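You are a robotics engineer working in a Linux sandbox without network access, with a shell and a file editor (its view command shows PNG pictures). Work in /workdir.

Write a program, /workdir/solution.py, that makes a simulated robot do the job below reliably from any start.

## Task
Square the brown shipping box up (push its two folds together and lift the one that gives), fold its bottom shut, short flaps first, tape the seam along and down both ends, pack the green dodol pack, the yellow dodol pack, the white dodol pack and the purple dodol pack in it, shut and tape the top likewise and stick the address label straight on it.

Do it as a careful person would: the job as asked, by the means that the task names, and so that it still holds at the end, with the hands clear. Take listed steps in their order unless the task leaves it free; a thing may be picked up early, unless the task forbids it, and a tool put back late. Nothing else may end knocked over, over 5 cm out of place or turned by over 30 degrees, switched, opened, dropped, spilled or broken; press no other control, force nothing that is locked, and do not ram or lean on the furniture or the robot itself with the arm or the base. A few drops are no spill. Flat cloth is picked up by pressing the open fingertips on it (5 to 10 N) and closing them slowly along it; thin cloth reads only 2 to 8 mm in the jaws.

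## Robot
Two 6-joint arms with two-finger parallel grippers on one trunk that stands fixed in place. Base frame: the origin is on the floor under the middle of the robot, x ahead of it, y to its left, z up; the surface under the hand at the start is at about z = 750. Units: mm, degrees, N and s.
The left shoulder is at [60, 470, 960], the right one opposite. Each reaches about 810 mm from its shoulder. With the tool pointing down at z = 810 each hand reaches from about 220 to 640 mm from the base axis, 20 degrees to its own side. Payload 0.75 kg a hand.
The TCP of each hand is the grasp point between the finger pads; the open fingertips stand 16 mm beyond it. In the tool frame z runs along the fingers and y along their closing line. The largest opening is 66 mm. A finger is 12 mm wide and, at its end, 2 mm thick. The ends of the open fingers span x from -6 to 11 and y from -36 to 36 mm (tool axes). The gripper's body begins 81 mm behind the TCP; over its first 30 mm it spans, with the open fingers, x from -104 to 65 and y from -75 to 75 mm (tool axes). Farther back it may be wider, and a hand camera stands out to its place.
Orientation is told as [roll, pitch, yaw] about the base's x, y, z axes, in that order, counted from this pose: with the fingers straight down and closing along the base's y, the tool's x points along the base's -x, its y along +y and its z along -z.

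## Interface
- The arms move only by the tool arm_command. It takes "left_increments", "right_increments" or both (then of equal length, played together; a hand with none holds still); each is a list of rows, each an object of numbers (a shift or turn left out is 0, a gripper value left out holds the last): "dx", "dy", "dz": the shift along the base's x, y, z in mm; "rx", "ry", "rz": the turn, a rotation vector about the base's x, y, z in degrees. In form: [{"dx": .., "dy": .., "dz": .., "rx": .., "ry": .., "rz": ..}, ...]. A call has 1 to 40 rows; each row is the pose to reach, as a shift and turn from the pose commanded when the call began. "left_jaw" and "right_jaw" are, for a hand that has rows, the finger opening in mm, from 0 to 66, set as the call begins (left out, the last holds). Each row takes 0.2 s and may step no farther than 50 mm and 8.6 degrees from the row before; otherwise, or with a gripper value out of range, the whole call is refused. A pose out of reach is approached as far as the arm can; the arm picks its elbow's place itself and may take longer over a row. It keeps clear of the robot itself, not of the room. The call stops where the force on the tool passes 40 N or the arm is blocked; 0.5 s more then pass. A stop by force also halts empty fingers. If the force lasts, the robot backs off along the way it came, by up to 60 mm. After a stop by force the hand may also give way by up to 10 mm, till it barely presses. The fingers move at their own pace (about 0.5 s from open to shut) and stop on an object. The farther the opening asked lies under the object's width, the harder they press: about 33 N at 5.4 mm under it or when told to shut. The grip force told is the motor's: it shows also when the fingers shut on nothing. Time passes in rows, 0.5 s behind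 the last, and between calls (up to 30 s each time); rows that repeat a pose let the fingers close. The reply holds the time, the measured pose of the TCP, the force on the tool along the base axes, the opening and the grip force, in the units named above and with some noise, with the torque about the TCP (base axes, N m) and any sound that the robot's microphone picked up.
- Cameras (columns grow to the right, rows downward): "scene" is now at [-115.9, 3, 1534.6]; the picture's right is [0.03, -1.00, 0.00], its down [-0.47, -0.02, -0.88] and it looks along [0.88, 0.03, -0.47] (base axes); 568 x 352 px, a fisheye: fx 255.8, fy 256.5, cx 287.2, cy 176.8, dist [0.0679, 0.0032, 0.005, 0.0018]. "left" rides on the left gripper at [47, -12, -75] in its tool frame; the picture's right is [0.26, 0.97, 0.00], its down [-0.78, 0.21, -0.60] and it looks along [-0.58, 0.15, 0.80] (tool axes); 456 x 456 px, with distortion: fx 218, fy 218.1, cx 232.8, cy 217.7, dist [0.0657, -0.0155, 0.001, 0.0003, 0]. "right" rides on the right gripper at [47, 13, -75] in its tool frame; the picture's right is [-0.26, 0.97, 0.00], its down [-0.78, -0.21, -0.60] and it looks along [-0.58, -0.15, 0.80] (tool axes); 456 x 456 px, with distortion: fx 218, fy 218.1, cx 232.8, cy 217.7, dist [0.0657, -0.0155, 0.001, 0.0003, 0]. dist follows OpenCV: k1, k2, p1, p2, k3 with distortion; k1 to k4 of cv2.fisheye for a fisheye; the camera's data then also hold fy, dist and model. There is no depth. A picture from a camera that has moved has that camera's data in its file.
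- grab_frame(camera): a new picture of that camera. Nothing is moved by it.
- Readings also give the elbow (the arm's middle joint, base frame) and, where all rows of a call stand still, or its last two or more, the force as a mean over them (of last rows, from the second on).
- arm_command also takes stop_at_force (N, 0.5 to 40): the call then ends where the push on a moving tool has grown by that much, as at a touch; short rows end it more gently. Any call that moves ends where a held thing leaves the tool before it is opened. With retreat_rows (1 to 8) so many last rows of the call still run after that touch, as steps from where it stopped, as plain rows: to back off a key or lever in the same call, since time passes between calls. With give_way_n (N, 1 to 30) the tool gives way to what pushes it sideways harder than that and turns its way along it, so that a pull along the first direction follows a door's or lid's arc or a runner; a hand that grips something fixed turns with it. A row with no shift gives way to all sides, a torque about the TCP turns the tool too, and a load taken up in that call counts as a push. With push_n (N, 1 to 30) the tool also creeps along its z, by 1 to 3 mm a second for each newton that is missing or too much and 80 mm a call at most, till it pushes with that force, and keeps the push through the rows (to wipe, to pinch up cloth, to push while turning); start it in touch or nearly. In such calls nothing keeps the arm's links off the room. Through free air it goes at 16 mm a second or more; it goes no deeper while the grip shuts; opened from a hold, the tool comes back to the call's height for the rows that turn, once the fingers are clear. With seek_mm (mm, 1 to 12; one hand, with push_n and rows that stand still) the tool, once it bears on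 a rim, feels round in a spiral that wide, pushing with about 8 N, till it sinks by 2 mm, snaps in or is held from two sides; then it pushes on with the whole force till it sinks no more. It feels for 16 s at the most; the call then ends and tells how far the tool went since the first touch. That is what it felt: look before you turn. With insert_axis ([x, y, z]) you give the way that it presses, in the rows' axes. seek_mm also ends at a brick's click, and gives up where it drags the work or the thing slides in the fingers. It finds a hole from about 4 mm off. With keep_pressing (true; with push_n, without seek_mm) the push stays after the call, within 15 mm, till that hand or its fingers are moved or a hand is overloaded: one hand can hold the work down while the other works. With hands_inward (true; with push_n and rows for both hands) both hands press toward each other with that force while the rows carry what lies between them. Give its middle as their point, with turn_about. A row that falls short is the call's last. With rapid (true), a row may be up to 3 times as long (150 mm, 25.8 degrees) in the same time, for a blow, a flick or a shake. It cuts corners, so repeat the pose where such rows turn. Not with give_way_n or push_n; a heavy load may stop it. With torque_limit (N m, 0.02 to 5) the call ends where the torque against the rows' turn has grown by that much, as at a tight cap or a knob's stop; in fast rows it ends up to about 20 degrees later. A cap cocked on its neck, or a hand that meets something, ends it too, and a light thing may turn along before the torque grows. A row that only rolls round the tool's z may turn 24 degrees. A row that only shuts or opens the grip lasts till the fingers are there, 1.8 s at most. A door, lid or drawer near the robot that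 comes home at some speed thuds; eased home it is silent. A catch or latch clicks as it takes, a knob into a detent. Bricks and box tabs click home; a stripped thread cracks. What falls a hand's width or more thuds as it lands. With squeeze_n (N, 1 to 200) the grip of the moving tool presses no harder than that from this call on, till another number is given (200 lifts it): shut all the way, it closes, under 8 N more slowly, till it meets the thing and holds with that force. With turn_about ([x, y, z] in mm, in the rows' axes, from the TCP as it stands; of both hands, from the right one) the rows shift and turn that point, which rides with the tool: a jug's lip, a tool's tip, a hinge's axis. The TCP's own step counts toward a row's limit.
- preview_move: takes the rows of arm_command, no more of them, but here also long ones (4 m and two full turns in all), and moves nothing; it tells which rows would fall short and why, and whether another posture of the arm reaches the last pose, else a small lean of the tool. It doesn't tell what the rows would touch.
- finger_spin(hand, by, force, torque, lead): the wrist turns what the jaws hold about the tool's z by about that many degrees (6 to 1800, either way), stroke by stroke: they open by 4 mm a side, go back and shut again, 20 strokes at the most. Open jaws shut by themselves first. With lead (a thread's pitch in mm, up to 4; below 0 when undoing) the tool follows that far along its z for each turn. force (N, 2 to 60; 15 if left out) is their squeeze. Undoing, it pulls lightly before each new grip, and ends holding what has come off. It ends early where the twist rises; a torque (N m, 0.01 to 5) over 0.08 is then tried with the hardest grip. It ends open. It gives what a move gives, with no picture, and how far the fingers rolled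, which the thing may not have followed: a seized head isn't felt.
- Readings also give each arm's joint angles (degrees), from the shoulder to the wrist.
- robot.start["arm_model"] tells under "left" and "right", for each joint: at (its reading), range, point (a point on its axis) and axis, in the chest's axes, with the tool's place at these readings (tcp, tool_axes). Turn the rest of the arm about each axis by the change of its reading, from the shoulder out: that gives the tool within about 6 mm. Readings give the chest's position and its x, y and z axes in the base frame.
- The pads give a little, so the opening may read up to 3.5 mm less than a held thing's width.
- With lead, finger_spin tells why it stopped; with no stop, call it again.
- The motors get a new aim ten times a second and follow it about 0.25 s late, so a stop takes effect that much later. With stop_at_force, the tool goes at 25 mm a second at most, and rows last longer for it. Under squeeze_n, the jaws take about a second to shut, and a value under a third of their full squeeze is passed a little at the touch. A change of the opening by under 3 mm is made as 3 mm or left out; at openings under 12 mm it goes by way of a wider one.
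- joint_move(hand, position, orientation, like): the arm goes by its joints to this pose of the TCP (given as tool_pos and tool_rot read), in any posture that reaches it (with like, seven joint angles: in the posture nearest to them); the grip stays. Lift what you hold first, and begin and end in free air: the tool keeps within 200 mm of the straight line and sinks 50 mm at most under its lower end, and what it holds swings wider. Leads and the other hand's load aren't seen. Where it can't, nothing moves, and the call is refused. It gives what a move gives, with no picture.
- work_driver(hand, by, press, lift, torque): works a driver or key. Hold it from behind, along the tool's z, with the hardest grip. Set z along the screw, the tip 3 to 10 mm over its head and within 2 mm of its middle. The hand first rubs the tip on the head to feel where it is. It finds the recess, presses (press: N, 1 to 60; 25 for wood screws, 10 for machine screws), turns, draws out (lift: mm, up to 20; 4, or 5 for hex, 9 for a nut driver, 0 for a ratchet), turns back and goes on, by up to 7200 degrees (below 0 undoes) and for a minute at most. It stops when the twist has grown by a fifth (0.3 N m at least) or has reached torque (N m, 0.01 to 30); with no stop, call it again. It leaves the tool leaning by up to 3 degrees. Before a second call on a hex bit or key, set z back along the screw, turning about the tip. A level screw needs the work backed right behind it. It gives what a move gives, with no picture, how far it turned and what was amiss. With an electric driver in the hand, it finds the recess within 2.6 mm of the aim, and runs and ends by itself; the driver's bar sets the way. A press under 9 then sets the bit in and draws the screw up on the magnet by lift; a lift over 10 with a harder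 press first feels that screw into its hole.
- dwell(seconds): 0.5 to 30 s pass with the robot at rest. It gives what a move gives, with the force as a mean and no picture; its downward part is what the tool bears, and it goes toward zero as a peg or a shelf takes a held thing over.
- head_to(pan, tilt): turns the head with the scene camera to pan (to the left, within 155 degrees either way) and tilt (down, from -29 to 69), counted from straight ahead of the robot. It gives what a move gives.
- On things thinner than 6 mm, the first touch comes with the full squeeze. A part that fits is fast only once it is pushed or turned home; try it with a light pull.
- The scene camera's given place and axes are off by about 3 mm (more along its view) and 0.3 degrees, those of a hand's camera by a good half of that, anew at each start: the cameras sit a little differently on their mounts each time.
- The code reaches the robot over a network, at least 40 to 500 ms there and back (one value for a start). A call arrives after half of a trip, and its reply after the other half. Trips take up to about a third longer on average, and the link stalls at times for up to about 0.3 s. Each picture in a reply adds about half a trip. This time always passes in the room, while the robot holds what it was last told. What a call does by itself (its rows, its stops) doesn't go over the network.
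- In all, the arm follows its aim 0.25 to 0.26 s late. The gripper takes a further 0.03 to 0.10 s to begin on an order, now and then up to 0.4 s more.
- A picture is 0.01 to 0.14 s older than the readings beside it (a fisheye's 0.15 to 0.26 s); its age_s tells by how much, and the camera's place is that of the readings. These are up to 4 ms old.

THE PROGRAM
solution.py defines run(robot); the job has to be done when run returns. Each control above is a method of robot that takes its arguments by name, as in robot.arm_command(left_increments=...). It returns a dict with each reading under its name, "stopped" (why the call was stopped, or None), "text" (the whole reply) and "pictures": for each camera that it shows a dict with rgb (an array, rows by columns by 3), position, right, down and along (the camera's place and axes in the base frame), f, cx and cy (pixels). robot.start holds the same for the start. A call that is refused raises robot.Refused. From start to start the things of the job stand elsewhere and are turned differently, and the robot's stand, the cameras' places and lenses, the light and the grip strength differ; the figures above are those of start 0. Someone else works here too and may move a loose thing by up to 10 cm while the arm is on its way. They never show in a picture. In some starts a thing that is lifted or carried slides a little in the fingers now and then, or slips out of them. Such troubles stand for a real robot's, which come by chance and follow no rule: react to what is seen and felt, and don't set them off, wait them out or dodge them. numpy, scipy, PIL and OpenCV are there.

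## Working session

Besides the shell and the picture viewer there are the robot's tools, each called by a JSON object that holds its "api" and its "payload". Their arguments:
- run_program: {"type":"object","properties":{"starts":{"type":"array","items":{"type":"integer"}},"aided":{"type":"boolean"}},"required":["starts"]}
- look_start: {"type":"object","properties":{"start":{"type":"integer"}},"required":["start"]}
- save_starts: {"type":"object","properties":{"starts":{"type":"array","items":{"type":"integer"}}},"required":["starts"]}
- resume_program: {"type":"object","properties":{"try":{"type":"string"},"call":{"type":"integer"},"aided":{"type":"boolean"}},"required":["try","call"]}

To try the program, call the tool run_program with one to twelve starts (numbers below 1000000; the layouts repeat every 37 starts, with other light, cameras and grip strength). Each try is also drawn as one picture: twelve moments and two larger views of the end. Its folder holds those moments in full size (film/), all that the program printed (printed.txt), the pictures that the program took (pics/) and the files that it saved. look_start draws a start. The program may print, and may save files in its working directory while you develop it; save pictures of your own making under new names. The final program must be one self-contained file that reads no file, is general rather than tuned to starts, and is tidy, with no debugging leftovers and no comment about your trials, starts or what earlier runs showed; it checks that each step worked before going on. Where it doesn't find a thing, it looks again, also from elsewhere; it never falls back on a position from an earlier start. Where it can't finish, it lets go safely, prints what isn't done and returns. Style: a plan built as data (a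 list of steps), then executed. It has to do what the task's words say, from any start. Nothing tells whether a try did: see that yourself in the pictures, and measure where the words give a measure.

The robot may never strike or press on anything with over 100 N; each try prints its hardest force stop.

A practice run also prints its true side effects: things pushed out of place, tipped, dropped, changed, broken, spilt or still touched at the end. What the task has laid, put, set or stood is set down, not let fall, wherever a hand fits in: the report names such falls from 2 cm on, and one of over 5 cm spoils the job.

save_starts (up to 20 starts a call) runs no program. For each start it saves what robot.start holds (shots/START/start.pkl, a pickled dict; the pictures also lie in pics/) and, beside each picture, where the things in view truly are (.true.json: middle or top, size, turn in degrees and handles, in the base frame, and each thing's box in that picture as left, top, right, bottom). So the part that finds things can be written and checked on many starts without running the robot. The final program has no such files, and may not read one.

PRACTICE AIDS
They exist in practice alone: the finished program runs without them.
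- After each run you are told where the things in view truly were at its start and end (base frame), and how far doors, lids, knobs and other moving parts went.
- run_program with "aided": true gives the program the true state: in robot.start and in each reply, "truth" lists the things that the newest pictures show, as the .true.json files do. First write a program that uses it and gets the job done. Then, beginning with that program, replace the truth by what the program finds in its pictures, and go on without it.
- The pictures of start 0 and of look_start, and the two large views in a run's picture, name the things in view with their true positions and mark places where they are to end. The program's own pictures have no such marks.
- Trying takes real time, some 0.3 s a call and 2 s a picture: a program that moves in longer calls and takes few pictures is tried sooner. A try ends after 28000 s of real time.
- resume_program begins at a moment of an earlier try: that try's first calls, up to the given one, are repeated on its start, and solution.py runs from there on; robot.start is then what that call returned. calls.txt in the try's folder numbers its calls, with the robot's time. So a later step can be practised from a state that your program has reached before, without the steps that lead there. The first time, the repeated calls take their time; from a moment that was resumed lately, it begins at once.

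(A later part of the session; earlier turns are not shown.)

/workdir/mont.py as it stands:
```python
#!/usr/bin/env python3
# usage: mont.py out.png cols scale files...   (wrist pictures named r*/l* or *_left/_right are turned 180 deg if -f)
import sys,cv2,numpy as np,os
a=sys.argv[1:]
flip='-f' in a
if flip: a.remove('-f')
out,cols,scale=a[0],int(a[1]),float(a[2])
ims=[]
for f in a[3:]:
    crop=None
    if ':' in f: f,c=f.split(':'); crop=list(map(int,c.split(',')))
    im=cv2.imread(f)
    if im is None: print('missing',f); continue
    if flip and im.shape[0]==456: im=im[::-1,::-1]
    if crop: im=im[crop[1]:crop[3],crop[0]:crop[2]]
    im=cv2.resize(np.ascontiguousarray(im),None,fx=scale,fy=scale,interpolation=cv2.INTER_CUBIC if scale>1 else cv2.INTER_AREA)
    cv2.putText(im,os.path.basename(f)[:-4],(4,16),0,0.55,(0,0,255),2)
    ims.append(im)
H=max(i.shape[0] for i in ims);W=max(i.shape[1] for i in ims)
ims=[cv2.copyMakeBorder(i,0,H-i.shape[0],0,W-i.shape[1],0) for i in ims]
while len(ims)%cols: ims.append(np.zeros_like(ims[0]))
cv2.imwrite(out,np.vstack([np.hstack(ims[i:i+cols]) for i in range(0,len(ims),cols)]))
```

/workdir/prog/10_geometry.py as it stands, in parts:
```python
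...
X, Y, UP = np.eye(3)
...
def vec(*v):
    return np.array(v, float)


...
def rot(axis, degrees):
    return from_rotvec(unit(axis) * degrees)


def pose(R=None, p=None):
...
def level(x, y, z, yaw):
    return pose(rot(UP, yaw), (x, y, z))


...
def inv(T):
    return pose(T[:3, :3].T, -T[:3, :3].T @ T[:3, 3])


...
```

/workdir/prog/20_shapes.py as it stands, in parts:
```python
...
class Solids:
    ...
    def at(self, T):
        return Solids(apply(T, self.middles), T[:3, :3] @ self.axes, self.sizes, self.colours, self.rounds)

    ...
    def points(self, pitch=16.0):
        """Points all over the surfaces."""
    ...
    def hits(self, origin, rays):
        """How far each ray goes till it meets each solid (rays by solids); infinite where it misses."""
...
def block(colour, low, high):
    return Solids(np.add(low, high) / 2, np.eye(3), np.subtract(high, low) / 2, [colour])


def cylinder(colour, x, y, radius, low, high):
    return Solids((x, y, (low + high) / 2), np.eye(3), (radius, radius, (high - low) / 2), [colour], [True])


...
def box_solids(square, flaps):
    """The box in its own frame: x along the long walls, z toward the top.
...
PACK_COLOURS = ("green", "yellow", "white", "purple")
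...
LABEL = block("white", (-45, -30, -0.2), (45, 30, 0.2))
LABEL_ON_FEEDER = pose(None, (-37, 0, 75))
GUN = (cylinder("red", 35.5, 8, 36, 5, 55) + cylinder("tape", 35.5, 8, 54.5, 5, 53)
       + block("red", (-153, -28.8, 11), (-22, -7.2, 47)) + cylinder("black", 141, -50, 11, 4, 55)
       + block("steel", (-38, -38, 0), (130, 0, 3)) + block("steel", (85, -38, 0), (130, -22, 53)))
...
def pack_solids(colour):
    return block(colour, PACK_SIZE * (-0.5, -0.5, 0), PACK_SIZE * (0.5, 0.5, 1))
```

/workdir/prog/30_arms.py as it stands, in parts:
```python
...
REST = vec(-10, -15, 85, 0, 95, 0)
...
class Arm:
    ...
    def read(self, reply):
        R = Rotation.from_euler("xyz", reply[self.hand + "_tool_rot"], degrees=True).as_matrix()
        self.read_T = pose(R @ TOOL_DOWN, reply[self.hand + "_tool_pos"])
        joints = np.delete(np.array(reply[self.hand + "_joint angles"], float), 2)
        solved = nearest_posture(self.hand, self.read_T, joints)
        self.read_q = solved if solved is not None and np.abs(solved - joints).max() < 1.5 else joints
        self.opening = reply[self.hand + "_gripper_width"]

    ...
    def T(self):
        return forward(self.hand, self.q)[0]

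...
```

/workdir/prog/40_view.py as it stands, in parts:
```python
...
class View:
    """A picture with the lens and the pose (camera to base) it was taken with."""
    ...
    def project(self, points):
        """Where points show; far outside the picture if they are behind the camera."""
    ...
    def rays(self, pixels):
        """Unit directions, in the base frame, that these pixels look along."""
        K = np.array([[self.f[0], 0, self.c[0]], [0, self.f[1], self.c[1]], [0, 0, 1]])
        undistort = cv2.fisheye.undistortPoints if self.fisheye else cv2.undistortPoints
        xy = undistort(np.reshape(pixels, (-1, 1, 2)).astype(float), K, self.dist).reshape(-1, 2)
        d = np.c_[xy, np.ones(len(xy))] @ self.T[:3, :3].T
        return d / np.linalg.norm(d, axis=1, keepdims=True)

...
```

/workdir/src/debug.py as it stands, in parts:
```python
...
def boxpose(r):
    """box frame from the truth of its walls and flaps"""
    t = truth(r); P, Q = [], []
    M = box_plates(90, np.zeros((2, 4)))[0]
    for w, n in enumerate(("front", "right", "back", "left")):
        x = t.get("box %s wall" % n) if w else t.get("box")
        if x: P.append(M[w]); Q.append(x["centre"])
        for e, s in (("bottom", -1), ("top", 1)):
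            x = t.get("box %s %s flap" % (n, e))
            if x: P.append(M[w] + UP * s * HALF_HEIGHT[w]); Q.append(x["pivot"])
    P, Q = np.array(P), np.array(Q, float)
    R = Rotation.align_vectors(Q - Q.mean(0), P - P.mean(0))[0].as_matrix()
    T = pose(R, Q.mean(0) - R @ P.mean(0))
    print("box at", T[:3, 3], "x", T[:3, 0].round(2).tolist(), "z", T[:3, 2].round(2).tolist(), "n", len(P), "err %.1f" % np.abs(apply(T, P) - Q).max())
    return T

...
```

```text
truly, at the start (base frame, mm): brown shipping box middle [448.0, -215.0, 752.0], turned -93.0 degrees; green dodol pack middle [345.0, 128.0, 768.0], turned -173.0 degrees; brown shipping box inside top [406.0, -213.0, 833.0], turned -93.0 degrees; yellow dodol pack middle [385.0, 13.0, 768.0], turned 17.0 degrees; white dodol pack middle [459.0, 144.0, 768.0], turned 86.0 degrees; purple dodol pack middle [498.0, 35.0, 768.0], turned 7.0 degrees; address label middle [600.0, 83.0, 825.0], turned -104.0 degrees; brown shipping box left bottom flap middle [365.0, -181.0, 758.0], turned to 0.0 degrees (shut 90.0, open 0.0); brown shipping box front bottom flap middle [359.0, -210.0, 752.0], turned to 0.0 degrees (shut 90.0, open 0.0); brown shipping box left wall middle [450.0, -185.0, 758.0], turned to 2.0 degrees (shut 90.0, open 0.0); label feeder middle [637.0, 74.0, 787.0], turned -104.0 degrees; brown shipping box back bottom flap middle [351.0, -370.0, 761.0], turned to 0.0 degrees (shut 90.0, open 0.0); brown shipping box back wall middle [439.0, -375.0, 761.0], turned to 178.0 degrees (shut 90.0, open 0.0); brown shipping box left top flap middle [534.0, -190.0, 758.0], turned to 0.0 degrees (shut 90.0, open 0.0); brown shipping box front top flap middle [537.0, -220.0, 752.0], turned to 0.0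 degrees (shut 90.0, open 0.0); brown shipping box back top flap middle [528.0, -380.0, 761.0], turned to 0.0 degrees (shut 90.0, open 0.0)
truly, at the end (base frame, mm): brown shipping box middle [448.0, -215.0, 752.0], turned -93.0 degrees; green dodol pack middle [345.0, 128.0, 768.0], turned -173.0 degrees; brown shipping box inside top [406.0, -213.0, 833.0], turned -93.0 degrees; yellow dodol pack middle [385.0, 13.0, 768.0], turned 17.0 degrees; white dodol pack middle [459.0, 144.0, 768.0], turned 86.0 degrees; purple dodol pack middle [498.0, 35.0, 768.0], turned 7.0 degrees; address label middle [600.0, 83.0, 825.0], turned -104.0 degrees; brown shipping box back bottom flap middle [351.0, -370.0, 761.0], turned to 0.0 degrees (shut 90.0, open 0.0); brown shipping box back wall middle [439.0, -375.0, 761.0], turned to 178.0 degrees (shut 90.0, open 0.0); red tape gun middle [546.0, -585.0, 779.0], turned 18.0 degrees
truly, parts that move: brown shipping box left bottom flap turns from 90 (shut) to 0 (open) degrees: 0 at the start, 0 to 0 on the way, 0 at the end; brown shipping box front bottom flap turns from 90 (shut) to 0 (open) degrees: 0 at the start, 0 to 0 on the way, 0 at the end; brown shipping box left wall turns from 90 (shut) to 0 (open) degrees: 2 at the start, 2 to 2 on the way, 2 at the end; brown shipping box back bottom flap turns from 90 (shut) to 0 (open) degrees: 0 at the start, 0 to 0 on the way, 0 at the end; brown shipping box back wall turns from 90 (shut) to 0 (open) degrees: 178 at the start, 178 to 178 on the way, 178 at the end; brown shipping box left top flap turns from 90 (shut) to 0 (open) degrees: 0 at the start, 0 to 0 on the way, 0 at the end; brown shipping box front top flap turns from 90 (shut) to 0 (open) degrees: 0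 at the start, 0 to 0 on the way, 0 at the end; brown shipping box back top flap turns from 90 (shut) to 0 (open) degrees: 0 at the start, 0 to 0 on the way, 0 at the end
Traceback (most recent call last):
  File "solution.py", line 723, in run
    C = (np.array(t["box back wall"]["centre"]) + t["box left wall"]["centre"]) / 2 + vec(0, -15, 0)
                                                  ~^^^^^^^^^^^^^^^^^
KeyError: 'box left wall'

start 14: the program crashed; ended at 15 s after 6 calls; force stops 0; side effects: none; picture: runs/058_start14/film.png
truly, at the start (base frame, mm): green dodol pack middle [397.0, 142.0, 768.0], turned 112.0 degrees; brown shipping box inside top [485.0, -153.0, 833.0], turned -112.0 degrees; yellow dodol pack middle [388.0, 28.0, 768.0], turned 52.0 degrees; white dodol pack middle [498.0, 151.0, 768.0], turned -127.0 degrees; purple dodol pack middle [524.0, 14.0, 768.0], turned 6.0 degrees; address label middle [657.0, 94.0, 825.0], turned -76.0 degrees; brown shipping box back bottom flap middle [382.0, -284.0, 761.0], turned to 0.0 degrees (shut 90.0, open 0.0); brown shipping box front bottom flap middle [442.0, -136.0, 752.0], turned to 0.0 degrees (shut 90.0, open 0.0); brown shipping box left bottom flap middle [457.0, -109.0, 758.0], turned to 0.0 degrees (shut 90.0, open 0.0); brown shipping box back wall middle [465.0, -317.0, 761.0], turned to 178.0 degrees (shut 90.0, open 0.0); brown shipping box left wall middle [536.0, -141.0, 758.0], turned to 2.0 degrees (shut 90.0, open 0.0); brown shipping box back top flap middle [547.0, -350.0, 761.0], turned to 0.0 degrees (shut 90.0, open 0.0); brown shipping box front top flap middle [607.0, -202.0, 752.0], turned to 0.0 degrees (shut 90.0, open 0.0); brown shipping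 box left top flap middle [615.0, -173.0, 758.0], turned to 0.0 degrees (shut 90.0, open 0.0)
truly, at the end (base frame, mm): green dodol pack middle [397.0, 142.0, 768.0], turned 112.0 degrees; brown shipping box inside top [485.0, -153.0, 833.0], turned -112.0 degrees; yellow dodol pack middle [388.0, 28.0, 768.0], turned 52.0 degrees; white dodol pack middle [498.0, 151.0, 768.0], turned -127.0 degrees; purple dodol pack middle [524.0, 14.0, 768.0], turned 6.0 degrees; address label middle [657.0, 94.0, 825.0], turned -76.0 degrees
truly, parts that move: brown shipping box back bottom flap turns from 90 (shut) to 0 (open) degrees: 0 at the start, 0 to 0 on the way, 0 at the end; brown shipping box front bottom flap turns from 90 (shut) to 0 (open) degrees: 0 at the start, 0 to 0 on the way, 0 at the end; brown shipping box left bottom flap turns from 90 (shut) to 0 (open) degrees: 0 at the start, 0 to 0 on the way, 0 at the end; brown shipping box back wall turns from 90 (shut) to 0 (open) degrees: 178 at the start, 178 to 178 on the way, 178 at the end; brown shipping box left wall turns from 90 (shut) to 0 (open) degrees: 2 at the start, 2 to 2 on the way, 2 at the end; brown shipping box back top flap turns from 90 (shut) to 0 (open) degrees: 0 at the start, 0 to 0 on the way, 0 at the end; brown shipping box front top flap turns from 90 (shut) to 0 (open) degrees: 0 at the start, 0 to 0 on the way, 0 at the end; brown shipping box left top flap turns from 90 (shut) to 0 (open) degrees: 0 at the start, 0 to 0 on the way, 0 at the end
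Traceback (most recent call last):
  File "solution.py", line 723, in run
    C = (np.array(t["box back wall"]["centre"]) + t["box left wall"]["centre"]) / 2 + vec(0, -15, 0)
                  ~^^^^^^^^^^^^^^^^^
KeyError: 'box back wall'

start 16: the program crashed; ended at 14 s after 6 calls; force stops 0; side effects: none; picture: runs/058_start16/film.png
truly, at the start (base frame, mm): brown shipping box middle [490.0, -77.0, 752.0], turned -95.0 degrees; green dodol pack middle [387.0, 149.0, 768.0], turned 138.0 degrees; brown shipping box inside top [448.0, -74.0, 833.0], turned -95.0 degrees; yellow dodol pack middle [331.0, 26.0, 768.0], turned -101.0 degrees; white dodol pack middle [515.0, 188.0, 768.0], turned 14.0 degrees; purple dodol pack middle [498.0, 98.0, 768.0], turned 6.0 degrees; address label middle [636.0, 154.0, 825.0], turned -106.0 degrees; brown shipping box back bottom flap middle [388.0, -229.0, 761.0], turned to 0.0 degrees (shut 90.0, open 0.0); brown shipping box front bottom flap middle [402.0, -70.0, 752.0], turned to 0.0 degrees (shut 90.0, open 0.0); brown shipping box back wall middle [477.0, -237.0, 761.0], turned to 178.0 degrees (shut 90.0, open 0.0); brown shipping box left bottom flap middle [408.0, -40.0, 758.0], turned to 0.0 degrees (shut 90.0, open 0.0); brown shipping box left wall middle [493.0, -47.0, 758.0], turned to 2.0 degrees (shut 90.0, open 0.0); brown shipping box back top flap middle [565.0, -244.0, 761.0], turned to 0.0 degrees (shut 90.0, open 0.0); brown shipping box front top flap middle [579.0, -85.0, 752.0], turned to 0.0 degrees (shut 90.0, open 0.0); brown shipping box left top flap middle [577.0, -54.0, 758.0], turned to 0.0 degrees (shut 90.0, open 0.0); label feeder middle [672.0, 144.0,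 787.0], turned -106.0 degrees
truly, at the end (base frame, mm): brown shipping box middle [490.0, -77.0, 752.0], turned -95.0 degrees; green dodol pack middle [387.0, 149.0, 768.0], turned 138.0 degrees; brown shipping box inside top [448.0, -74.0, 833.0], turned -95.0 degrees; yellow dodol pack middle [331.0, 26.0, 768.0], turned -101.0 degrees; white dodol pack middle [515.0, 188.0, 768.0], turned 14.0 degrees; purple dodol pack middle [498.0, 98.0, 768.0], turned 6.0 degrees; address label middle [636.0, 154.0, 825.0], turned -106.0 degrees
truly, parts that move: brown shipping box back bottom flap turns from 90 (shut) to 0 (open) degrees: 0 at the start, 0 to 0 on the way, 0 at the end; brown shipping box front bottom flap turns from 90 (shut) to 0 (open) degrees: 0 at the start, 0 to 0 on the way, 0 at the end; brown shipping box back wall turns from 90 (shut) to 0 (open) degrees: 178 at the start, 178 to 178 on the way, 178 at the end; brown shipping box left bottom flap turns from 90 (shut) to 0 (open) degrees: 0 at the start, 0 to 0 on the way, 0 at the end; brown shipping box left wall turns from 90 (shut) to 0 (open) degrees: 2 at the start, 2 to 2 on the way, 2 at the end; brown shipping box back top flap turns from 90 (shut) to 0 (open) degrees: 0 at the start, 0 to 0 on the way, 0 at the end; brown shipping box front top flap turns from 90 (shut) to 0 (open) degrees: 0 at the start, 0 to 0 on the way, 0 at the end; brown shipping box left top flap turns from 90 (shut) to 0 (open) degrees: 0 at the start, 0 to 0 on the way, 0 at the end
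Traceback (most recent call last):
  File "solution.py", line 723, in run
    C = (np.array(t["box back wall"]["centre"]) + t["box left wall"]["centre"]) / 2 + vec(0, -15, 0)
                  ~^^^^^^^^^^^^^^^^^
KeyError: 'box back wall'

start 19: the program crashed; ended at 14 s after 6 calls; force stops 0; side effects: none; picture: runs/058_start19/film.png
truly, at the start (base frame, mm): brown shipping box middle [448.0, -110.0, 752.0], turned -72.0 degrees; green dodol pack middle [579.0, 98.0, 768.0], turned -106.0 degrees; brown shipping box inside top [408.0, -123.0, 833.0], turned -72.0 degrees; yellow dodol pack middle [356.0, 136.0, 768.0], turned 172.0 degrees; white dodol pack middle [512.0, 193.0, 768.0], turned 3.0 degrees; purple dodol pack middle [493.0, 93.0, 768.0], turned -104.0 degrees; address label middle [669.0, 146.0, 825.0], turned -102.0 degrees; brown shipping box left bottom flap middle [358.0, -108.0, 758.0], turned to 0.0 degrees (shut 90.0, open 0.0); brown shipping box front bottom flap middle [363.0, -138.0, 752.0], turned to 0.0 degrees (shut 90.0, open 0.0); brown shipping box left wall middle [438.0, -81.0, 758.0], turned to 2.0 degrees (shut 90.0, open 0.0); brown shipping box back bottom flap middle [413.0, -290.0, 761.0], turned to 0.0 degrees (shut 90.0, open 0.0); brown shipping box back wall middle [498.0, -262.0, 761.0], turned to 178.0 degrees (shut 90.0, open 0.0); brown shipping box left top flap middle [519.0, -55.0, 758.0], turned to 0.0 degrees (shut 90.0, open 0.0); brown shipping box front top flap middle [532.0, -82.0, 752.0], turned to 0.0 degrees (shut 90.0, open 0.0); brown shipping box back top flap middle [582.0, -234.0, 761.0], turned to 0.0 degrees (shut 90.0, open 0.0)
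truly, at the end (base frame, mm): brown shipping box middle [448.0, -110.0, 752.0], turned -72.0 degrees; green dodol pack middle [579.0, 98.0, 768.0], turned -106.0 degrees; brown shipping box inside top [408.0, -123.0, 833.0], turned -72.0 degrees; yellow dodol pack middle [356.0, 136.0, 768.0], turned 172.0 degrees; white dodol pack middle [512.0, 193.0, 768.0], turned 3.0 degrees; purple dodol pack middle [493.0, 93.0, 768.0], turned -104.0 degrees; address label middle [669.0, 146.0, 825.0], turned -102.0 degrees; red tape gun middle [512.0, -501.0, 779.0], turned -8.0 degrees
truly, parts that move: brown shipping box left bottom flap turns from 90 (shut) to 0 (open) degrees: 0 at the start, 0 to 0 on the way, 0 at the end; brown shipping box front bottom flap turns from 90 (shut) to 0 (open) degrees: 0 at the start, 0 to 0 on the way, 0 at the end; brown shipping box left wall turns from 90 (shut) to 0 (open) degrees: 2 at the start, 2 to 2 on the way, 2 at the end; brown shipping box back bottom flap turns from 90 (shut) to 0 (open) degrees: 0 at the start, 0 to 0 on the way, 0 at the end; brown shipping box back wall turns from 90 (shut) to 0 (open) degrees: 178 at the start, 178 to 178 on the way, 178 at the end; brown shipping box left top flap turns from 90 (shut) to 0 (open) degrees: 0 at the start, 0 to 0 on the way, 0 at the end; brown shipping box front top flap turns from 90 (shut) to 0 (open) degrees: 0 at the start, 0 to 0 on the way, 0 at the end; brown shipping box back top flap turns from 90 (shut) to 0 (open) degrees: 0 at the start, 0 to 0 on the way, 0 at the end
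Traceback (most recent call last):
  File "solution.py", line 723, in run
    C = (np.array(t["box back wall"]["centre"]) + t["box left wall"]["centre"]) / 2 + vec(0, -15, 0)
                  ~^^^^^^^^^^^^^^^^^
KeyError: 'box back wall'

start 20: the program crashed; ended at 15 s after 6 calls; force stops 0; side effects: none; picture: runs/058_start20/film.png
truly, at the start (base frame, mm): brown shipping box middle [432.0, -9.0, 752.0], turned -85.0 degrees; green dodol pack middle [311.0, 299.0, 768.0], turned 112.0 degrees; brown shipping box inside top [390.0, -13.0, 833.0], turned -85.0 degrees; yellow dodol pack middle [347.0, 173.0, 768.0], turned 86.0 degrees; white dodol pack middle [416.0, 288.0, 768.0], turned -13.0 degrees; purple dodol pack middle [472.0, 182.0, 768.0], turned -49.0 degrees; address label middle [576.0, 194.0, 825.0], turned -87.0 degrees; brown shipping box left bottom flap middle [344.0, 14.0, 758.0], turned to 0.0 degrees (shut 90.0, open 0.0); brown shipping box front bottom flap middle [343.0, -16.0, 752.0], turned to 0.0 degrees (shut 90.0, open 0.0); brown shipping box left wall middle [429.0, 21.0, 758.0], turned to 2.0 degrees (shut 90.0, open 0.0); brown shipping box back bottom flap middle [356.0, -176.0, 761.0], turned to 0.0 degrees (shut 90.0, open 0.0); brown shipping box back wall middle [444.0, -169.0, 761.0], turned to 178.0 degrees (shut 90.0, open 0.0); brown shipping box left top flap middle [514.0, 27.0, 758.0], turned to 0.0 degrees (shut 90.0, open 0.0); brown shipping box front top flap middle [520.0, -2.0, 752.0], turned to 0.0 degrees (shut 90.0, open 0.0); brown shipping box back top flap middle [533.0, -162.0, 761.0], turned to 0.0 degrees (shut 90.0, open 0.0); label feeder middle [614.0, 195.0, 787.0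], turned -87.0 degrees
truly, at the end (base frame, mm): brown shipping box middle [432.0, -9.0, 752.0], turned -85.0 degrees; green dodol pack middle [311.0, 299.0, 768.0], turned 112.0 degrees; brown shipping box inside top [390.0, -13.0, 833.0], turned -85.0 degrees; yellow dodol pack middle [347.0, 173.0, 768.0], turned 86.0 degrees; white dodol pack middle [416.0, 288.0, 768.0], turned -13.0 degrees; purple dodol pack middle [472.0, 182.0, 768.0], turned -49.0 degrees; address label middle [576.0, 194.0, 825.0], turned -87.0 degrees; dodol bar middle [388.0, -672.0, 769.0], turned -87.0 degrees; dodol bar middle [322.0, -672.0, 769.0], turned -90.0 degrees; small plastic board middle [355.0, -672.0, 754.0], turned -90.0 degrees
truly, parts that move: brown shipping box left bottom flap turns from 90 (shut) to 0 (open) degrees: 0 at the start, 0 to 0 on the way, 0 at the end; brown shipping box front bottom flap turns from 90 (shut) to 0 (open) degrees: 0 at the start, 0 to 0 on the way, 0 at the end; brown shipping box left wall turns from 90 (shut) to 0 (open) degrees: 2 at the start, 2 to 2 on the way, 2 at the end; brown shipping box back bottom flap turns from 90 (shut) to 0 (open) degrees: 0 at the start, 0 to 0 on the way, 0 at the end; brown shipping box back wall turns from 90 (shut) to 0 (open) degrees: 178 at the start, 178 to 178 on the way, 178 at the end; brown shipping box left top flap turns from 90 (shut) to 0 (open) degrees: 0 at the start, 0 to 0 on the way, 0 at the end; brown shipping box front top flap turns from 90 (shut) to 0 (open) degrees: 0 at the start, 0 to 0 on the way, 0 at the end; brown shipping box back top flap turns from 90 (shut) to 0 (open) degrees: 0 at the start, 0 to 0 on the way, 0 at the end
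Traceback (most recent call last):
  File "solution.py", line 723, in run
    C = (np.array(t["box back wall"]["centre"]) + t["box left wall"]["centre"]) / 2 + vec(0, -15, 0)
                  ~^^^^^^^^^^^^^^^^^
KeyError: 'box back wall'

start 23: the program crashed; ended at 17 s after 6 calls; force stops 0; side effects: none; picture: runs/058_start23/film.png
truly, at the start (base frame, mm): green dodol pack middle [356.0, 9.0, 768.0], turned -4.0 degrees; brown shipping box inside top [464.0, -260.0, 833.0], turned -113.0 degrees; yellow dodol pack middle [351.0, -77.0, 768.0], turned 147.0 degrees; white dodol pack middle [537.0, 68.0, 768.0], turned 2.0 degrees; purple dodol pack middle [508.0, -9.0, 768.0], turned 167.0 degrees; address label middle [629.0, -71.0, 825.0], turned -64.0 degrees; brown shipping box left bottom flap middle [437.0, -215.0, 758.0], turned to 0.0 degrees (shut 90.0, open 0.0); brown shipping box front bottom flap middle [421.0, -242.0, 752.0], turned to 0.0 degrees (shut 90.0, open 0.0); brown shipping box left wall middle [515.0, -249.0, 758.0], turned to 2.0 degrees (shut 90.0, open 0.0); brown shipping box back bottom flap middle [358.0, -388.0, 761.0], turned to 0.0 degrees (shut 90.0, open 0.0); brown shipping box back wall middle [440.0, -424.0, 761.0], turned to 178.0 degrees (shut 90.0, open 0.0); brown shipping box left top flap middle [593.0, -283.0, 758.0], turned to 0.0 degrees (shut 90.0, open 0.0); brown shipping box front top flap middle [585.0, -312.0, 752.0], turned to 0.0 degrees (shut 90.0, open 0.0); brown shipping box back top flap middle [521.0, -459.0, 761.0], turned to 0.0 degrees (shut 90.0, open 0.0); label feeder middle [663.0, -54.0, 787.0], turned -64.0 degrees
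truly, at the end (base frame, mm): green dodol pack middle [356.0, 9.0, 768.0], turned -4.0 degrees; brown shipping box inside top [464.0, -260.0, 833.0], turned -113.0 degrees; yellow dodol pack middle [351.0, -77.0, 768.0], turned 147.0 degrees; white dodol pack middle [537.0, 68.0, 768.0], turned 2.0 degrees; purple dodol pack middle [508.0, -9.0, 768.0], turned 167.0 degrees; address label middle [629.0, -71.0, 825.0], turned -64.0 degrees; brown shipping box back wall middle [440.0, -424.0, 761.0], turned to 178.0 degrees (shut 90.0, open 0.0); brown shipping box back bottom flap middle [358.0, -388.0, 761.0], turned to 0.0 degrees (shut 90.0, open 0.0); brown shipping box back top flap middle [521.0, -459.0, 761.0], turned to 0.0 degrees (shut 90.0, open 0.0)
truly, parts that move: brown shipping box left bottom flap turns from 90 (shut) to 0 (open) degrees: 0 at the start, 0 to 0 on the way, 0 at the end; brown shipping box front bottom flap turns from 90 (shut) to 0 (open) degrees: 0 at the start, 0 to 0 on the way, 0 at the end; brown shipping box left wall turns from 90 (shut) to 0 (open) degrees: 2 at the start, 2 to 2 on the way, 2 at the end; brown shipping box back bottom flap turns from 90 (shut) to 0 (open) degrees: 0 at the start, 0 to 0 on the way, 0 at the end; brown shipping box back wall turns from 90 (shut) to 0 (open) degrees: 178 at the start, 178 to 178 on the way, 178 at the end; brown shipping box left top flap turns from 90 (shut) to 0 (open) degrees: 0 at the start, 0 to 0 on the way, 0 at the end; brown shipping box front top flap turns from 90 (shut) to 0 (open) degrees: 0 at the start, 0 to 0 on the way, 0 at the end; brown shipping box back top flap turns from 90 (shut) to 0 (open) degrees: 0 at the start, 0 to 0 on the way, 0 at the end
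Traceback (most recent call last):
  File "solution.py", line 723, in run
    C = (np.array(t["box back wall"]["centre"]) + t["box left wall"]["centre"]) / 2 + vec(0, -15, 0)
                                                  ~^^^^^^^^^^^^^^^^^
KeyError: 'box left wall'

start 28: the program crashed; ended at 15 s after 6 calls; force stops 0; side effects: none; picture: runs/058_start28/film.png
truly, at the start (base frame, mm): green dodol pack middle [353.0, 175.0, 768.0], turned -177.0 degrees; brown shipping box inside top [476.0, -127.0, 833.0], turned -91.0 degrees; yellow dodol pack middle [422.0, 90.0, 768.0], turned 150.0 degrees; white dodol pack middle [474.0, 210.0, 768.0], turned -112.0 degrees; purple dodol pack middle [524.0, 91.0, 768.0], turned -108.0 degrees; address label middle [676.0, 116.0, 825.0], turned -76.0 degrees; brown shipping box left bottom flap middle [434.0, -97.0, 758.0], turned to 0.0 degrees (shut 90.0, open 0.0); brown shipping box front bottom flap middle [430.0, -127.0, 752.0], turned to 0.0 degrees (shut 90.0, open 0.0); brown shipping box back bottom flap middle [427.0, -287.0, 761.0], turned to 0.0 degrees (shut 90.0, open 0.0); brown shipping box left wall middle [519.0, -98.0, 758.0], turned to 2.0 degrees (shut 90.0, open 0.0); brown shipping box back wall middle [516.0, -288.0, 761.0], turned to 178.0 degrees (shut 90.0, open 0.0); brown shipping box left top flap middle [604.0, -99.0, 758.0], turned to 0.0 degrees (shut 90.0, open 0.0); brown shipping box front top flap middle [607.0, -129.0, 752.0], turned to 0.0 degrees (shut 90.0, open 0.0); brown shipping box back top flap middle [605.0, -289.0, 761.0], turned to 0.0 degrees (shut 90.0, open 0.0)
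truly, at the end (base frame, mm): green dodol pack middle [353.0, 175.0, 768.0], turned -177.0 degrees; brown shipping box inside top [476.0, -127.0, 833.0], turned -91.0 degrees; yellow dodol pack middle [422.0, 90.0, 768.0], turned 150.0 degrees; white dodol pack middle [474.0, 210.0, 768.0], turned -112.0 degrees; purple dodol pack middle [524.0, 91.0, 768.0], turned -108.0 degrees; address label middle [676.0, 116.0, 825.0], turned -76.0 degrees; red tape gun middle [488.0, -488.0, 779.0], turned 12.0 degrees
truly, parts that move: brown shipping box left bottom flap turns from 90 (shut) to 0 (open) degrees: 0 at the start, 0 to 0 on the way, 0 at the end; brown shipping box front bottom flap turns from 90 (shut) to 0 (open) degrees: 0 at the start, 0 to 0 on the way, 0 at the end; brown shipping box back bottom flap turns from 90 (shut) to 0 (open) degrees: 0 at the start, 0 to 0 on the way, 0 at the end; brown shipping box left wall turns from 90 (shut) to 0 (open) degrees: 2 at the start, 2 to 2 on the way, 2 at the end; brown shipping box back wall turns from 90 (shut) to 0 (open) degrees: 178 at the start, 178 to 178 on the way, 178 at the end; brown shipping box left top flap turns from 90 (shut) to 0 (open) degrees: 0 at the start, 0 to 0 on the way, 0 at the end; brown shipping box front top flap turns from 90 (shut) to 0 (open) degrees: 0 at the start, 0 to 0 on the way, 0 at the end; brown shipping box back top flap turns from 90 (shut) to 0 (open) degrees: 0 at the start, 0 to 0 on the way, 0 at the end
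Traceback (most recent call last):
  File "solution.py", line 723, in run
    C = (np.array(t["box back wall"]["centre"]) + t["box left wall"]["centre"]) / 2 + vec(0, -15, 0)
                  ~^^^^^^^^^^^^^^^^^
KeyError: 'box back wall'

start 32: the program crashed; ended at 16 s after 6 calls; force stops 0; side effects: none; picture: runs/058_start32/film.png
truly, at the start (base frame, mm): brown shipping box middle [448.0, -7.0, 752.0], turned -87.0 degrees; green dodol pack middle [330.0, 243.0, 768.0], turned -3.0 degrees; brown shipping box inside top [406.0, -9.0, 833.0], turned -87.0 degrees; yellow dodol pack middle [312.0, 155.0, 768.0], turned 156.0 degrees; white dodol pack middle [458.0, 264.0, 768.0], turned -138.0 degrees; purple dodol pack middle [448.0, 148.0, 768.0], turned 6.0 degrees; address label middle [563.0, 208.0, 825.0], turned -90.0 degrees; brown shipping box front bottom flap middle [359.0, -11.0, 752.0], turned to 0.0 degrees (shut 90.0, open 0.0); brown shipping box left bottom flap middle [362.0, 19.0, 758.0], turned to 0.0 degrees (shut 90.0, open 0.0); brown shipping box back bottom flap middle [367.0, -171.0, 761.0], turned to 0.0 degrees (shut 90.0, open 0.0); brown shipping box left wall middle [446.0, 23.0, 758.0], turned to 2.0 degrees (shut 90.0, open 0.0); brown shipping box back wall middle [456.0, -166.0, 761.0], turned to 178.0 degrees (shut 90.0, open 0.0); brown shipping box left top flap middle [531.0, 28.0, 758.0], turned to 0.0 degrees (shut 90.0, open 0.0); brown shipping box front top flap middle [537.0, -2.0, 752.0], turned to 0.0 degrees (shut 90.0, open 0.0); brown shipping box back top flap middle [544.0, -162.0, 761.0], turned to 0.0 degrees (shut 90.0, open 0.0); label feeder middle [601.0, 208.0, 787.0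], turned -90.0 degrees
truly, at the end (base frame, mm): brown shipping box middle [448.0, -7.0, 752.0], turned -87.0 degrees; green dodol pack middle [330.0, 243.0, 768.0], turned -3.0 degrees; brown shipping box inside top [406.0, -9.0, 833.0], turned -87.0 degrees; yellow dodol pack middle [312.0, 155.0, 768.0], turned 156.0 degrees; white dodol pack middle [458.0, 264.0, 768.0], turned -138.0 degrees; purple dodol pack middle [448.0, 148.0, 768.0], turned 6.0 degrees; address label middle [563.0, 208.0, 825.0], turned -90.0 degrees; red tape gun middle [459.0, -448.0, 779.0], turned 10.0 degrees
truly, parts that move: brown shipping box front bottom flap turns from 90 (shut) to 0 (open) degrees: 0 at the start, 0 to 0 on the way, 0 at the end; brown shipping box left bottom flap turns from 90 (shut) to 0 (open) degrees: 0 at the start, 0 to 0 on the way, 0 at the end; brown shipping box back bottom flap turns from 90 (shut) to 0 (open) degrees: 0 at the start, 0 to 0 on the way, 0 at the end; brown shipping box left wall turns from 90 (shut) to 0 (open) degrees: 2 at the start, 2 to 2 on the way, 2 at the end; brown shipping box back wall turns from 90 (shut) to 0 (open) degrees: 178 at the start, 178 to 178 on the way, 178 at the end; brown shipping box left top flap turns from 90 (shut) to 0 (open) degrees: 0 at the start, 0 to 0 on the way, 0 at the end; brown shipping box front top flap turns from 90 (shut) to 0 (open) degrees: 0 at the start, 0 to 0 on the way, 0 at the end; brown shipping box back top flap turns from 90 (shut) to 0 (open) degrees: 0 at the start, 0 to 0 on the way, 0 at the end
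Traceback (most recent call last):
  File "solution.py", line 723, in run
    C = (np.array(t["box back wall"]["centre"]) + t["box left wall"]["centre"]) / 2 + vec(0, -15, 0)
                  ~^^^^^^^^^^^^^^^^^
KeyError: 'box back wall'

start 36: the program crashed; ended at 15 s after 6 calls; force stops 0; side effects: none; picture: runs/058_start36/film.png
truly, at the start (base frame, mm): green dodol pack middle [331.0, 97.0, 768.0], turned 21.0 degrees; brown shipping box inside top [463.0, -230.0, 833.0], turned -105.0 degrees; yellow dodol pack middle [309.0, -19.0, 768.0], turned 23.0 degrees; white dodol pack middle [467.0, 73.0, 768.0], turned 5.0 degrees; purple dodol pack middle [475.0, -30.0, 768.0], turned -51.0 degrees; address label middle [569.0, -19.0, 825.0], turned -84.0 degrees; brown shipping box back bottom flap middle [375.0, -371.0, 761.0], turned to 0.0 degrees (shut 90.0, open 0.0); brown shipping box back wall middle [461.0, -395.0, 761.0], turned to 178.0 degrees (shut 90.0, open 0.0); brown shipping box front bottom flap middle [418.0, -217.0, 752.0], turned to 0.0 degrees (shut 90.0, open 0.0); brown shipping box left bottom flap middle [430.0, -189.0, 758.0], turned to 0.0 degrees (shut 90.0, open 0.0); brown shipping box left wall middle [511.0, -212.0, 758.0], turned to 2.0 degrees (shut 90.0, open 0.0); label feeder middle [607.0, -15.0, 787.0], turned -84.0 degrees; brown shipping box back top flap middle [546.0, -419.0, 761.0], turned to 0.0 degrees (shut 90.0, open 0.0); brown shipping box front top flap middle [589.0, -265.0, 752.0], turned to 0.0 degrees (shut 90.0, open 0.0); brown shipping box left top flap middle [593.0, -234.0, 758.0], turned to 0.0 degrees (shut 90.0, open 0.0); red tape gun middle [519.0, -615.0, 779.0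], turned 11.0 degrees
truly, at the end (base frame, mm): green dodol pack middle [331.0, 97.0, 768.0], turned 21.0 degrees; brown shipping box inside top [463.0, -230.0, 833.0], turned -105.0 degrees; yellow dodol pack middle [309.0, -19.0, 768.0], turned 23.0 degrees; white dodol pack middle [467.0, 73.0, 768.0], turned 5.0 degrees; purple dodol pack middle [475.0, -30.0, 768.0], turned -51.0 degrees; address label middle [569.0, -19.0, 825.0], turned -84.0 degrees; brown shipping box back bottom flap middle [375.0, -371.0, 761.0], turned to 0.0 degrees (shut 90.0, open 0.0); red tape gun middle [519.0, -615.0, 779.0], turned 11.0 degrees; brown shipping box back wall middle [461.0, -395.0, 761.0], turned to 178.0 degrees (shut 90.0, open 0.0)
truly, parts that move: brown shipping box back bottom flap turns from 90 (shut) to 0 (open) degrees: 0 at the start, 0 to 0 on the way, 0 at the end; brown shipping box back wall turns from 90 (shut) to 0 (open) degrees: 178 at the start, 178 to 178 on the way, 178 at the end; brown shipping box front bottom flap turns from 90 (shut) to 0 (open) degrees: 0 at the start, 0 to 0 on the way, 0 at the end; brown shipping box left bottom flap turns from 90 (shut) to 0 (open) degrees: 0 at the start, 0 to 0 on the way, 0 at the end; brown shipping box left wall turns from 90 (shut) to 0 (open) degrees: 2 at the start, 2 to 2 on the way, 2 at the end; brown shipping box back top flap turns from 90 (shut) to 0 (open) degrees: 0 at the start, 0 to 0 on the way, 0 at the end; brown shipping box front top flap turns from 90 (shut) to 0 (open) degrees: 0 at the start, 0 to 0 on the way, 0 at the end; brown shipping box left top flap turns from 90 (shut) to 0 (open) degrees: 0 at the start, 0 to 0 on the way, 0 at the end
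Traceback (most recent call last):
  File "solution.py", line 723, in run
    C = (np.array(t["box back wall"]["centre"]) + t["box left wall"]["centre"]) / 2 + vec(0, -15, 0)
                                                  ~^^^^^^^^^^^^^^^^^
KeyError: 'box left wall'
```

```bash
cd /workdir
ls runs/058_start0/pics; python3 mont.py v/a.png 3 1.5 $(for s in 0 2 6 9 14 16 19 20 23 28 32 36; do echo $(ls runs/058_start$s/pics/*scene.png | tail -1):130,60,480,270; done)
```

```text
000_left.json
000_left.png
000_right.json
000_right.png
000_scene.json
000_scene.png
007_scene.json
007_scene.png
```

View /workdir/v/a.png

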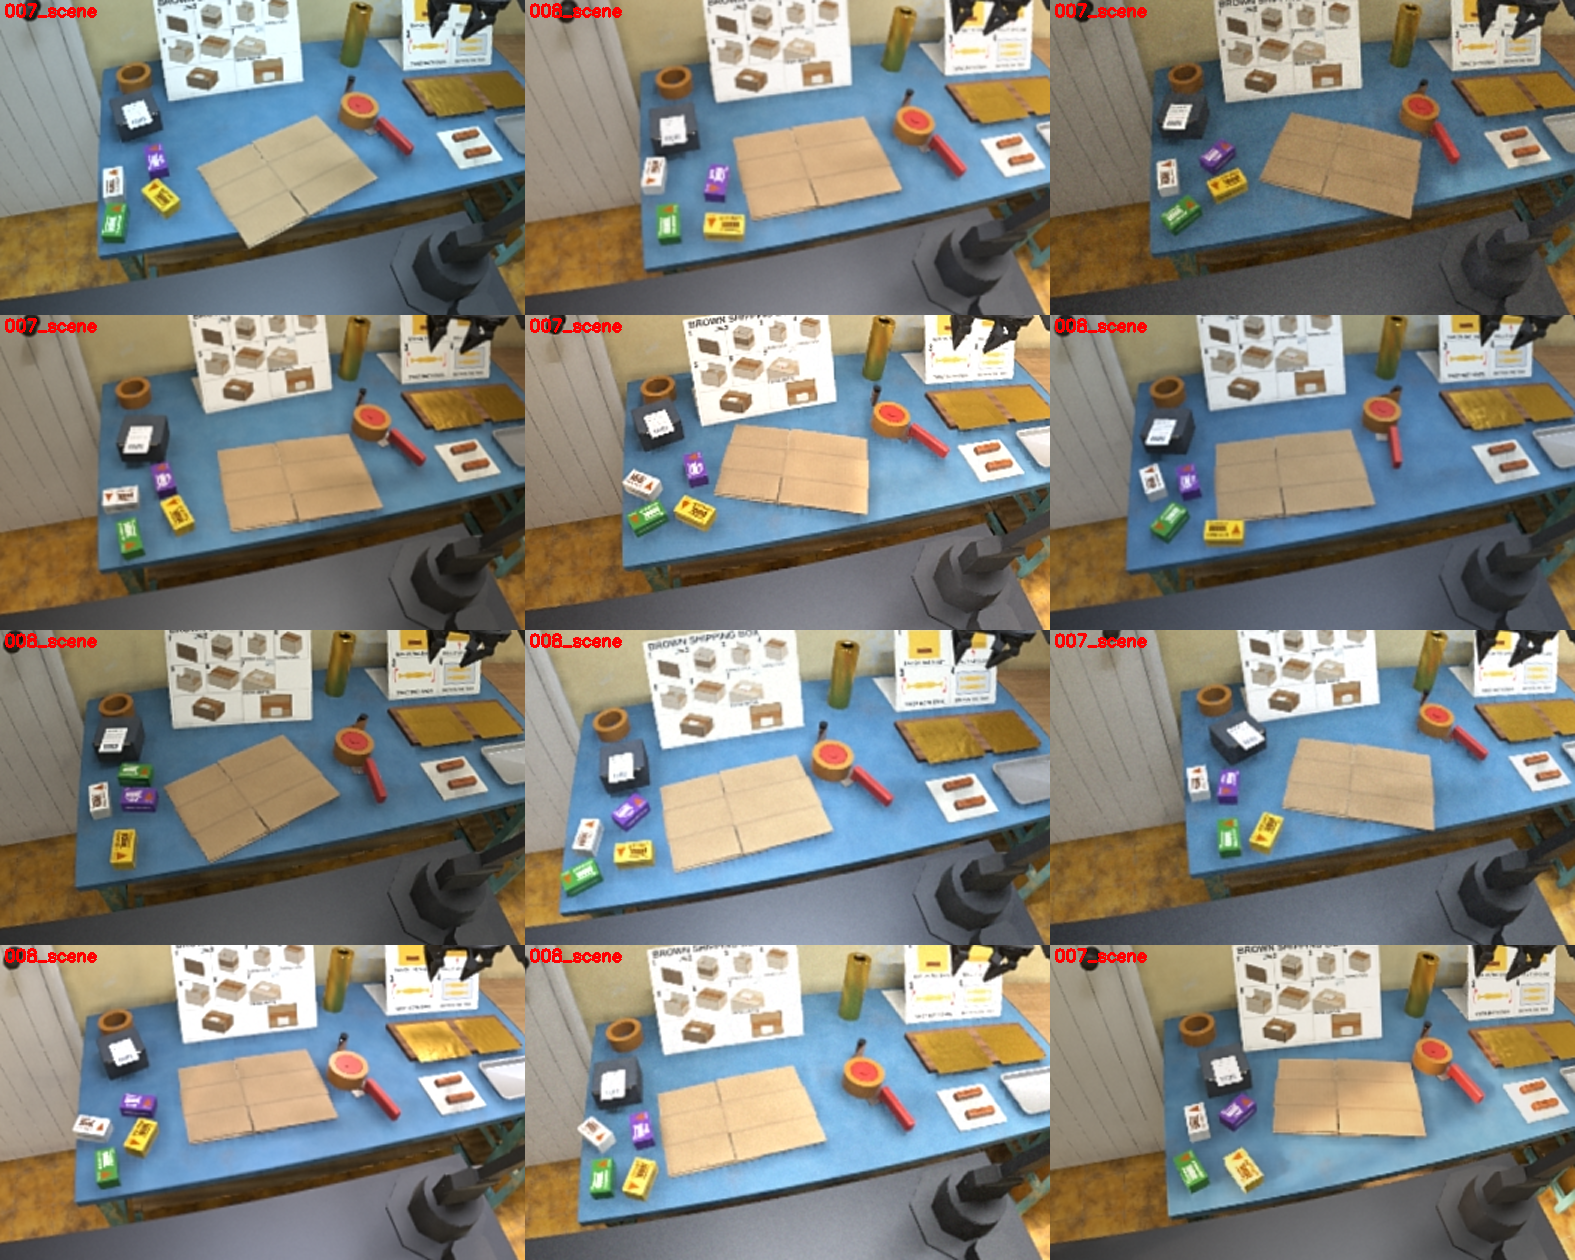

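```bash
cd /workdir && cat > dev.py <<'EOF'
import pickle, json, os, sys, glob, time
for _f in sorted(glob.glob('/workdir/prog/[0-8]*.py')): exec(compile(open(_f).read(), _f, 'exec'))
np.set_printoptions(precision=1, suppress=True, linewidth=200)
def things(s):
    d={}
    for f in glob.glob(f'/workdir/shots/{s%37}/pics/*.true.json'):
        for x in json.load(open(f))['things']: d[x['name'].replace("brown shipping box","box")]=x
    return d
def load_png(f):
    j=json.load(open(f[:-4]+'.json')); j['rgb']=cv2.imread(f)[:,:,::-1].copy(); return View(j)
FLAT=np.column_stack([X,UP,-Y])
def flat_from_truth(t):
    """level pose of the middle of the flat box; x points from fold A to fold C"""
    yaw=t['box inside']['yaw']; R=rot(UP,yaw); P=[]
    S=box_solids(2,np.zeros((2,4)))
    for w,n in enumerate(('front','right','back','left')):
        for i,k in ((w,'box %s wall'%n if w else 'box'),(4+w,'box %s bottom flap'%n),(8+w,'box %s top flap'%n)):
            if k in t: m=S.middles[i]; P.append(np.array(t[k]['centre'])-R@vec(-m[0],m[2],0))
    return level(*np.mean(P,0)[:2],750,yaw)
GUNS={0:(547,-539,17),2:(459,-599,10),6:(530,-559,-2),9:(546,-585,18),19:(512,-501,-8),28:(488,-488,12),32:(459,-448,10),36:(519,-615,11),26:(459,-498,10)}
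def layout(s):
    t=things(s); out={'flat':flat_from_truth(t)}
    for c in PACK_COLOURS:
        x=t.get(c+' dodol pack')
        if x: out[c]=level(*x['centre'][:2],750,x['yaw'])
    x=t.get('address label')
    if x: out['feeder']=level(*x['centre'][:2],825,x['yaw']+90)@inv(LABEL_ON_FEEDER)
    if s%37 in GUNS: g=GUNS[s%37]; out['gun']=level(g[0],g[1],750,g[2])
    return out
def rest_view(s): return load_png(sorted(glob.glob(f'/workdir/runs/058_start{s}/pics/*scene.png'))[-1])
RESTS=(0,2,6,9,14,16,19,20,23,28,32,36)
def ids(v,S):
    h,w=v.rgb.shape[:2]; px=np.stack(np.meshgrid(np.arange(w),np.arange(h)),-1).reshape(-1,2)
    c=v.project(S.points(60)); keep=((px>c.min(0)-3)&(px<c.max(0)+3)).all(1)
    out=np.full(len(px),-1)
    if keep.any():
        d=S.hits(v.T[:3,3],v.rays(px[keep])); out[keep]=np.where(np.isfinite(d.min(1)),d.argmin(1),-1)
    return out.reshape(h,w)
EOF
cat > exp/colours.py <<'EOF'
exec(open('/workdir/dev.py').read())
rows={}
for s in RESTS:
    v=rest_view(s); L=layout(s)
    parts={'card':block('c',(-190,-129,0),(190,129,7)).at(L['flat']),'bench':block('c',(-100,150,-1),(100,190,0)).at(L['flat']),'feeder':block('c',(20,-60,0),(59,60,75)).at(L['feeder']),'label':LABEL.at(L['feeder']@LABEL_ON_FEEDER)}
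    for c in PACK_COLOURS: parts[c]=pack_solids(c).at(L[c])
    if 'gun' in L: parts['handle']=GUN[[2]].at(L['gun']); parts['hub']=cylinder('r',35.5,8,30,54,55).at(L['gun']); parts['roll']=block('r',(-5,-35,5),(-3,35,50)).at(L['gun']@pose(None,(-8,8,0)))
    for k,S in parts.items():
        m=cv2.erode((ids(v,S)>=0).astype(np.uint8),np.ones((3,3)))>0
        if m.any(): rows.setdefault(k,[]).append(np.median(v.rgb[m],0))
for k,r in rows.items(): print(k,' '.join('%d,%d,%d'%tuple(x) for x in r))
R=[]
for s in range(37):
    for cam in ('scene','left','right'):
        im=cv2.imread(f'/workdir/shots/{s}/pics/000_{cam}.png')[:,:,::-1].astype(float).reshape(-1,3)
        b=im[(im[:,2]>1.3*im[:,0])&(im[:,1]>1.15*im[:,0])&(im[:,2]>60)]
        R.append((np.median(b,0),np.percentile(b[:,1],(5,95)),len(b)))
M=np.array([r[0] for r in R]); print('bench medians min/med/max',M.min(0),np.median(M,0),M.max(0)); np.set_printoptions(precision=2)
l=np.log(M); print('log r/g',np.percentile(l[:,0]-l[:,1],(0,10,50,90,100)),'log b/g',np.percentile(l[:,2]-l[:,1],(0,10,50,90,100)), min(r[2] for r in R))
print([s//3 for s in np.argsort(-M[:,1])[:12]],[s%3 for s in np.argsort(-M[:,1])[:12]],M[np.argsort(-M[:,1])[:6]])
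EOF
python3 exp/colours.py
```

```text
card 194,182,148 215,178,136 166,135,96 195,159,115 230,189,143 172,151,121 161,133,95 237,211,172 203,177,141 217,180,143 245,211,163 205,167,123
bench 94,155,203 110,155,190 77,113,137 97,139,165 116,167,203 82,126,167 75,110,136 117,178,228 104,159,204 105,151,195 128,181,216 94,135,162
feeder 79,94,108 102,103,112 65,67,70 82,85,88 93,95,102 69,77,89 62,65,68 102,115,132 88,98,110 103,105,116 108,117,128 87,90,95
label 236,253,255 247,244,244 215,211,201 244,239,233 255,250,247 227,236,247 210,209,202 254,254,253 249,250,254 255,255,255 253,252,253 235,232,228
green 97,158,94 113,161,102 87,123,62 116,149,82 96,152,72 81,130,69 70,103,49 114,183,101 110,161,109 110,160,99 96,153,109 117,157,94
yellow 204,188,67 209,172,76 177,137,37 212,173,51 207,168,64 184,158,52 164,126,44 225,197,97 194,165,80 201,166,70 202,167,105 223,192,108
white 200,205,202 193,179,172 189,176,160 196,182,168 198,178,168 174,173,172 148,132,122 210,199,196 198,191,186 202,181,181 219,208,203 182,169,157
purple 134,98,189 145,99,170 105,67,128 141,86,154 154,97,180 118,81,163 99,65,114 151,105,199 125,92,164 132,89,160 150,116,198 114,78,133
handle 122,54,63 149,62,68 152,55,52 120,41,42 143,65,59 177,85,85 202,99,97 226,96,89
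hub 217,86,82 234,87,79 178,57,47 214,77,64 183,66,59 254,134,125 253,99,86 223,81,65
roll 104,77,47 111,79,52 111,71,32 92,60,32 79,50,25 115,76,51 117,83,64 136,82,59
bench medians min/med/max [ 59.  85. 105.] [ 93. 130. 162.] [150. 196. 242.]
log r/g [-0.48 -0.41 -0.34 -0.28 -0.24] log b/g [0.06 0.17 0.22 0.27 0.33] 11838
[np.int64(30), np.int64(26), np.int64(32), np.int64(3), np.int64(12), np.int64(14), np.int64(26), np.int64(12), np.int64(20), np.int64(24), np.int64(18), np.int64(13)] [np.int64(2), np.int64(0), np.int64(0), np.int64(0), np.int64(1), np.int64(1), np.int64(1), np.int64(0), np.int64(0), np.int64(2), np.int64(0), np.int64(2)] [[150. 196. 242.]
 [138. 192. 241.]
 [130. 180. 218.]
 [124. 175. 217.]
 [133. 173. 200.]
 [128. 171. 206.]]
```

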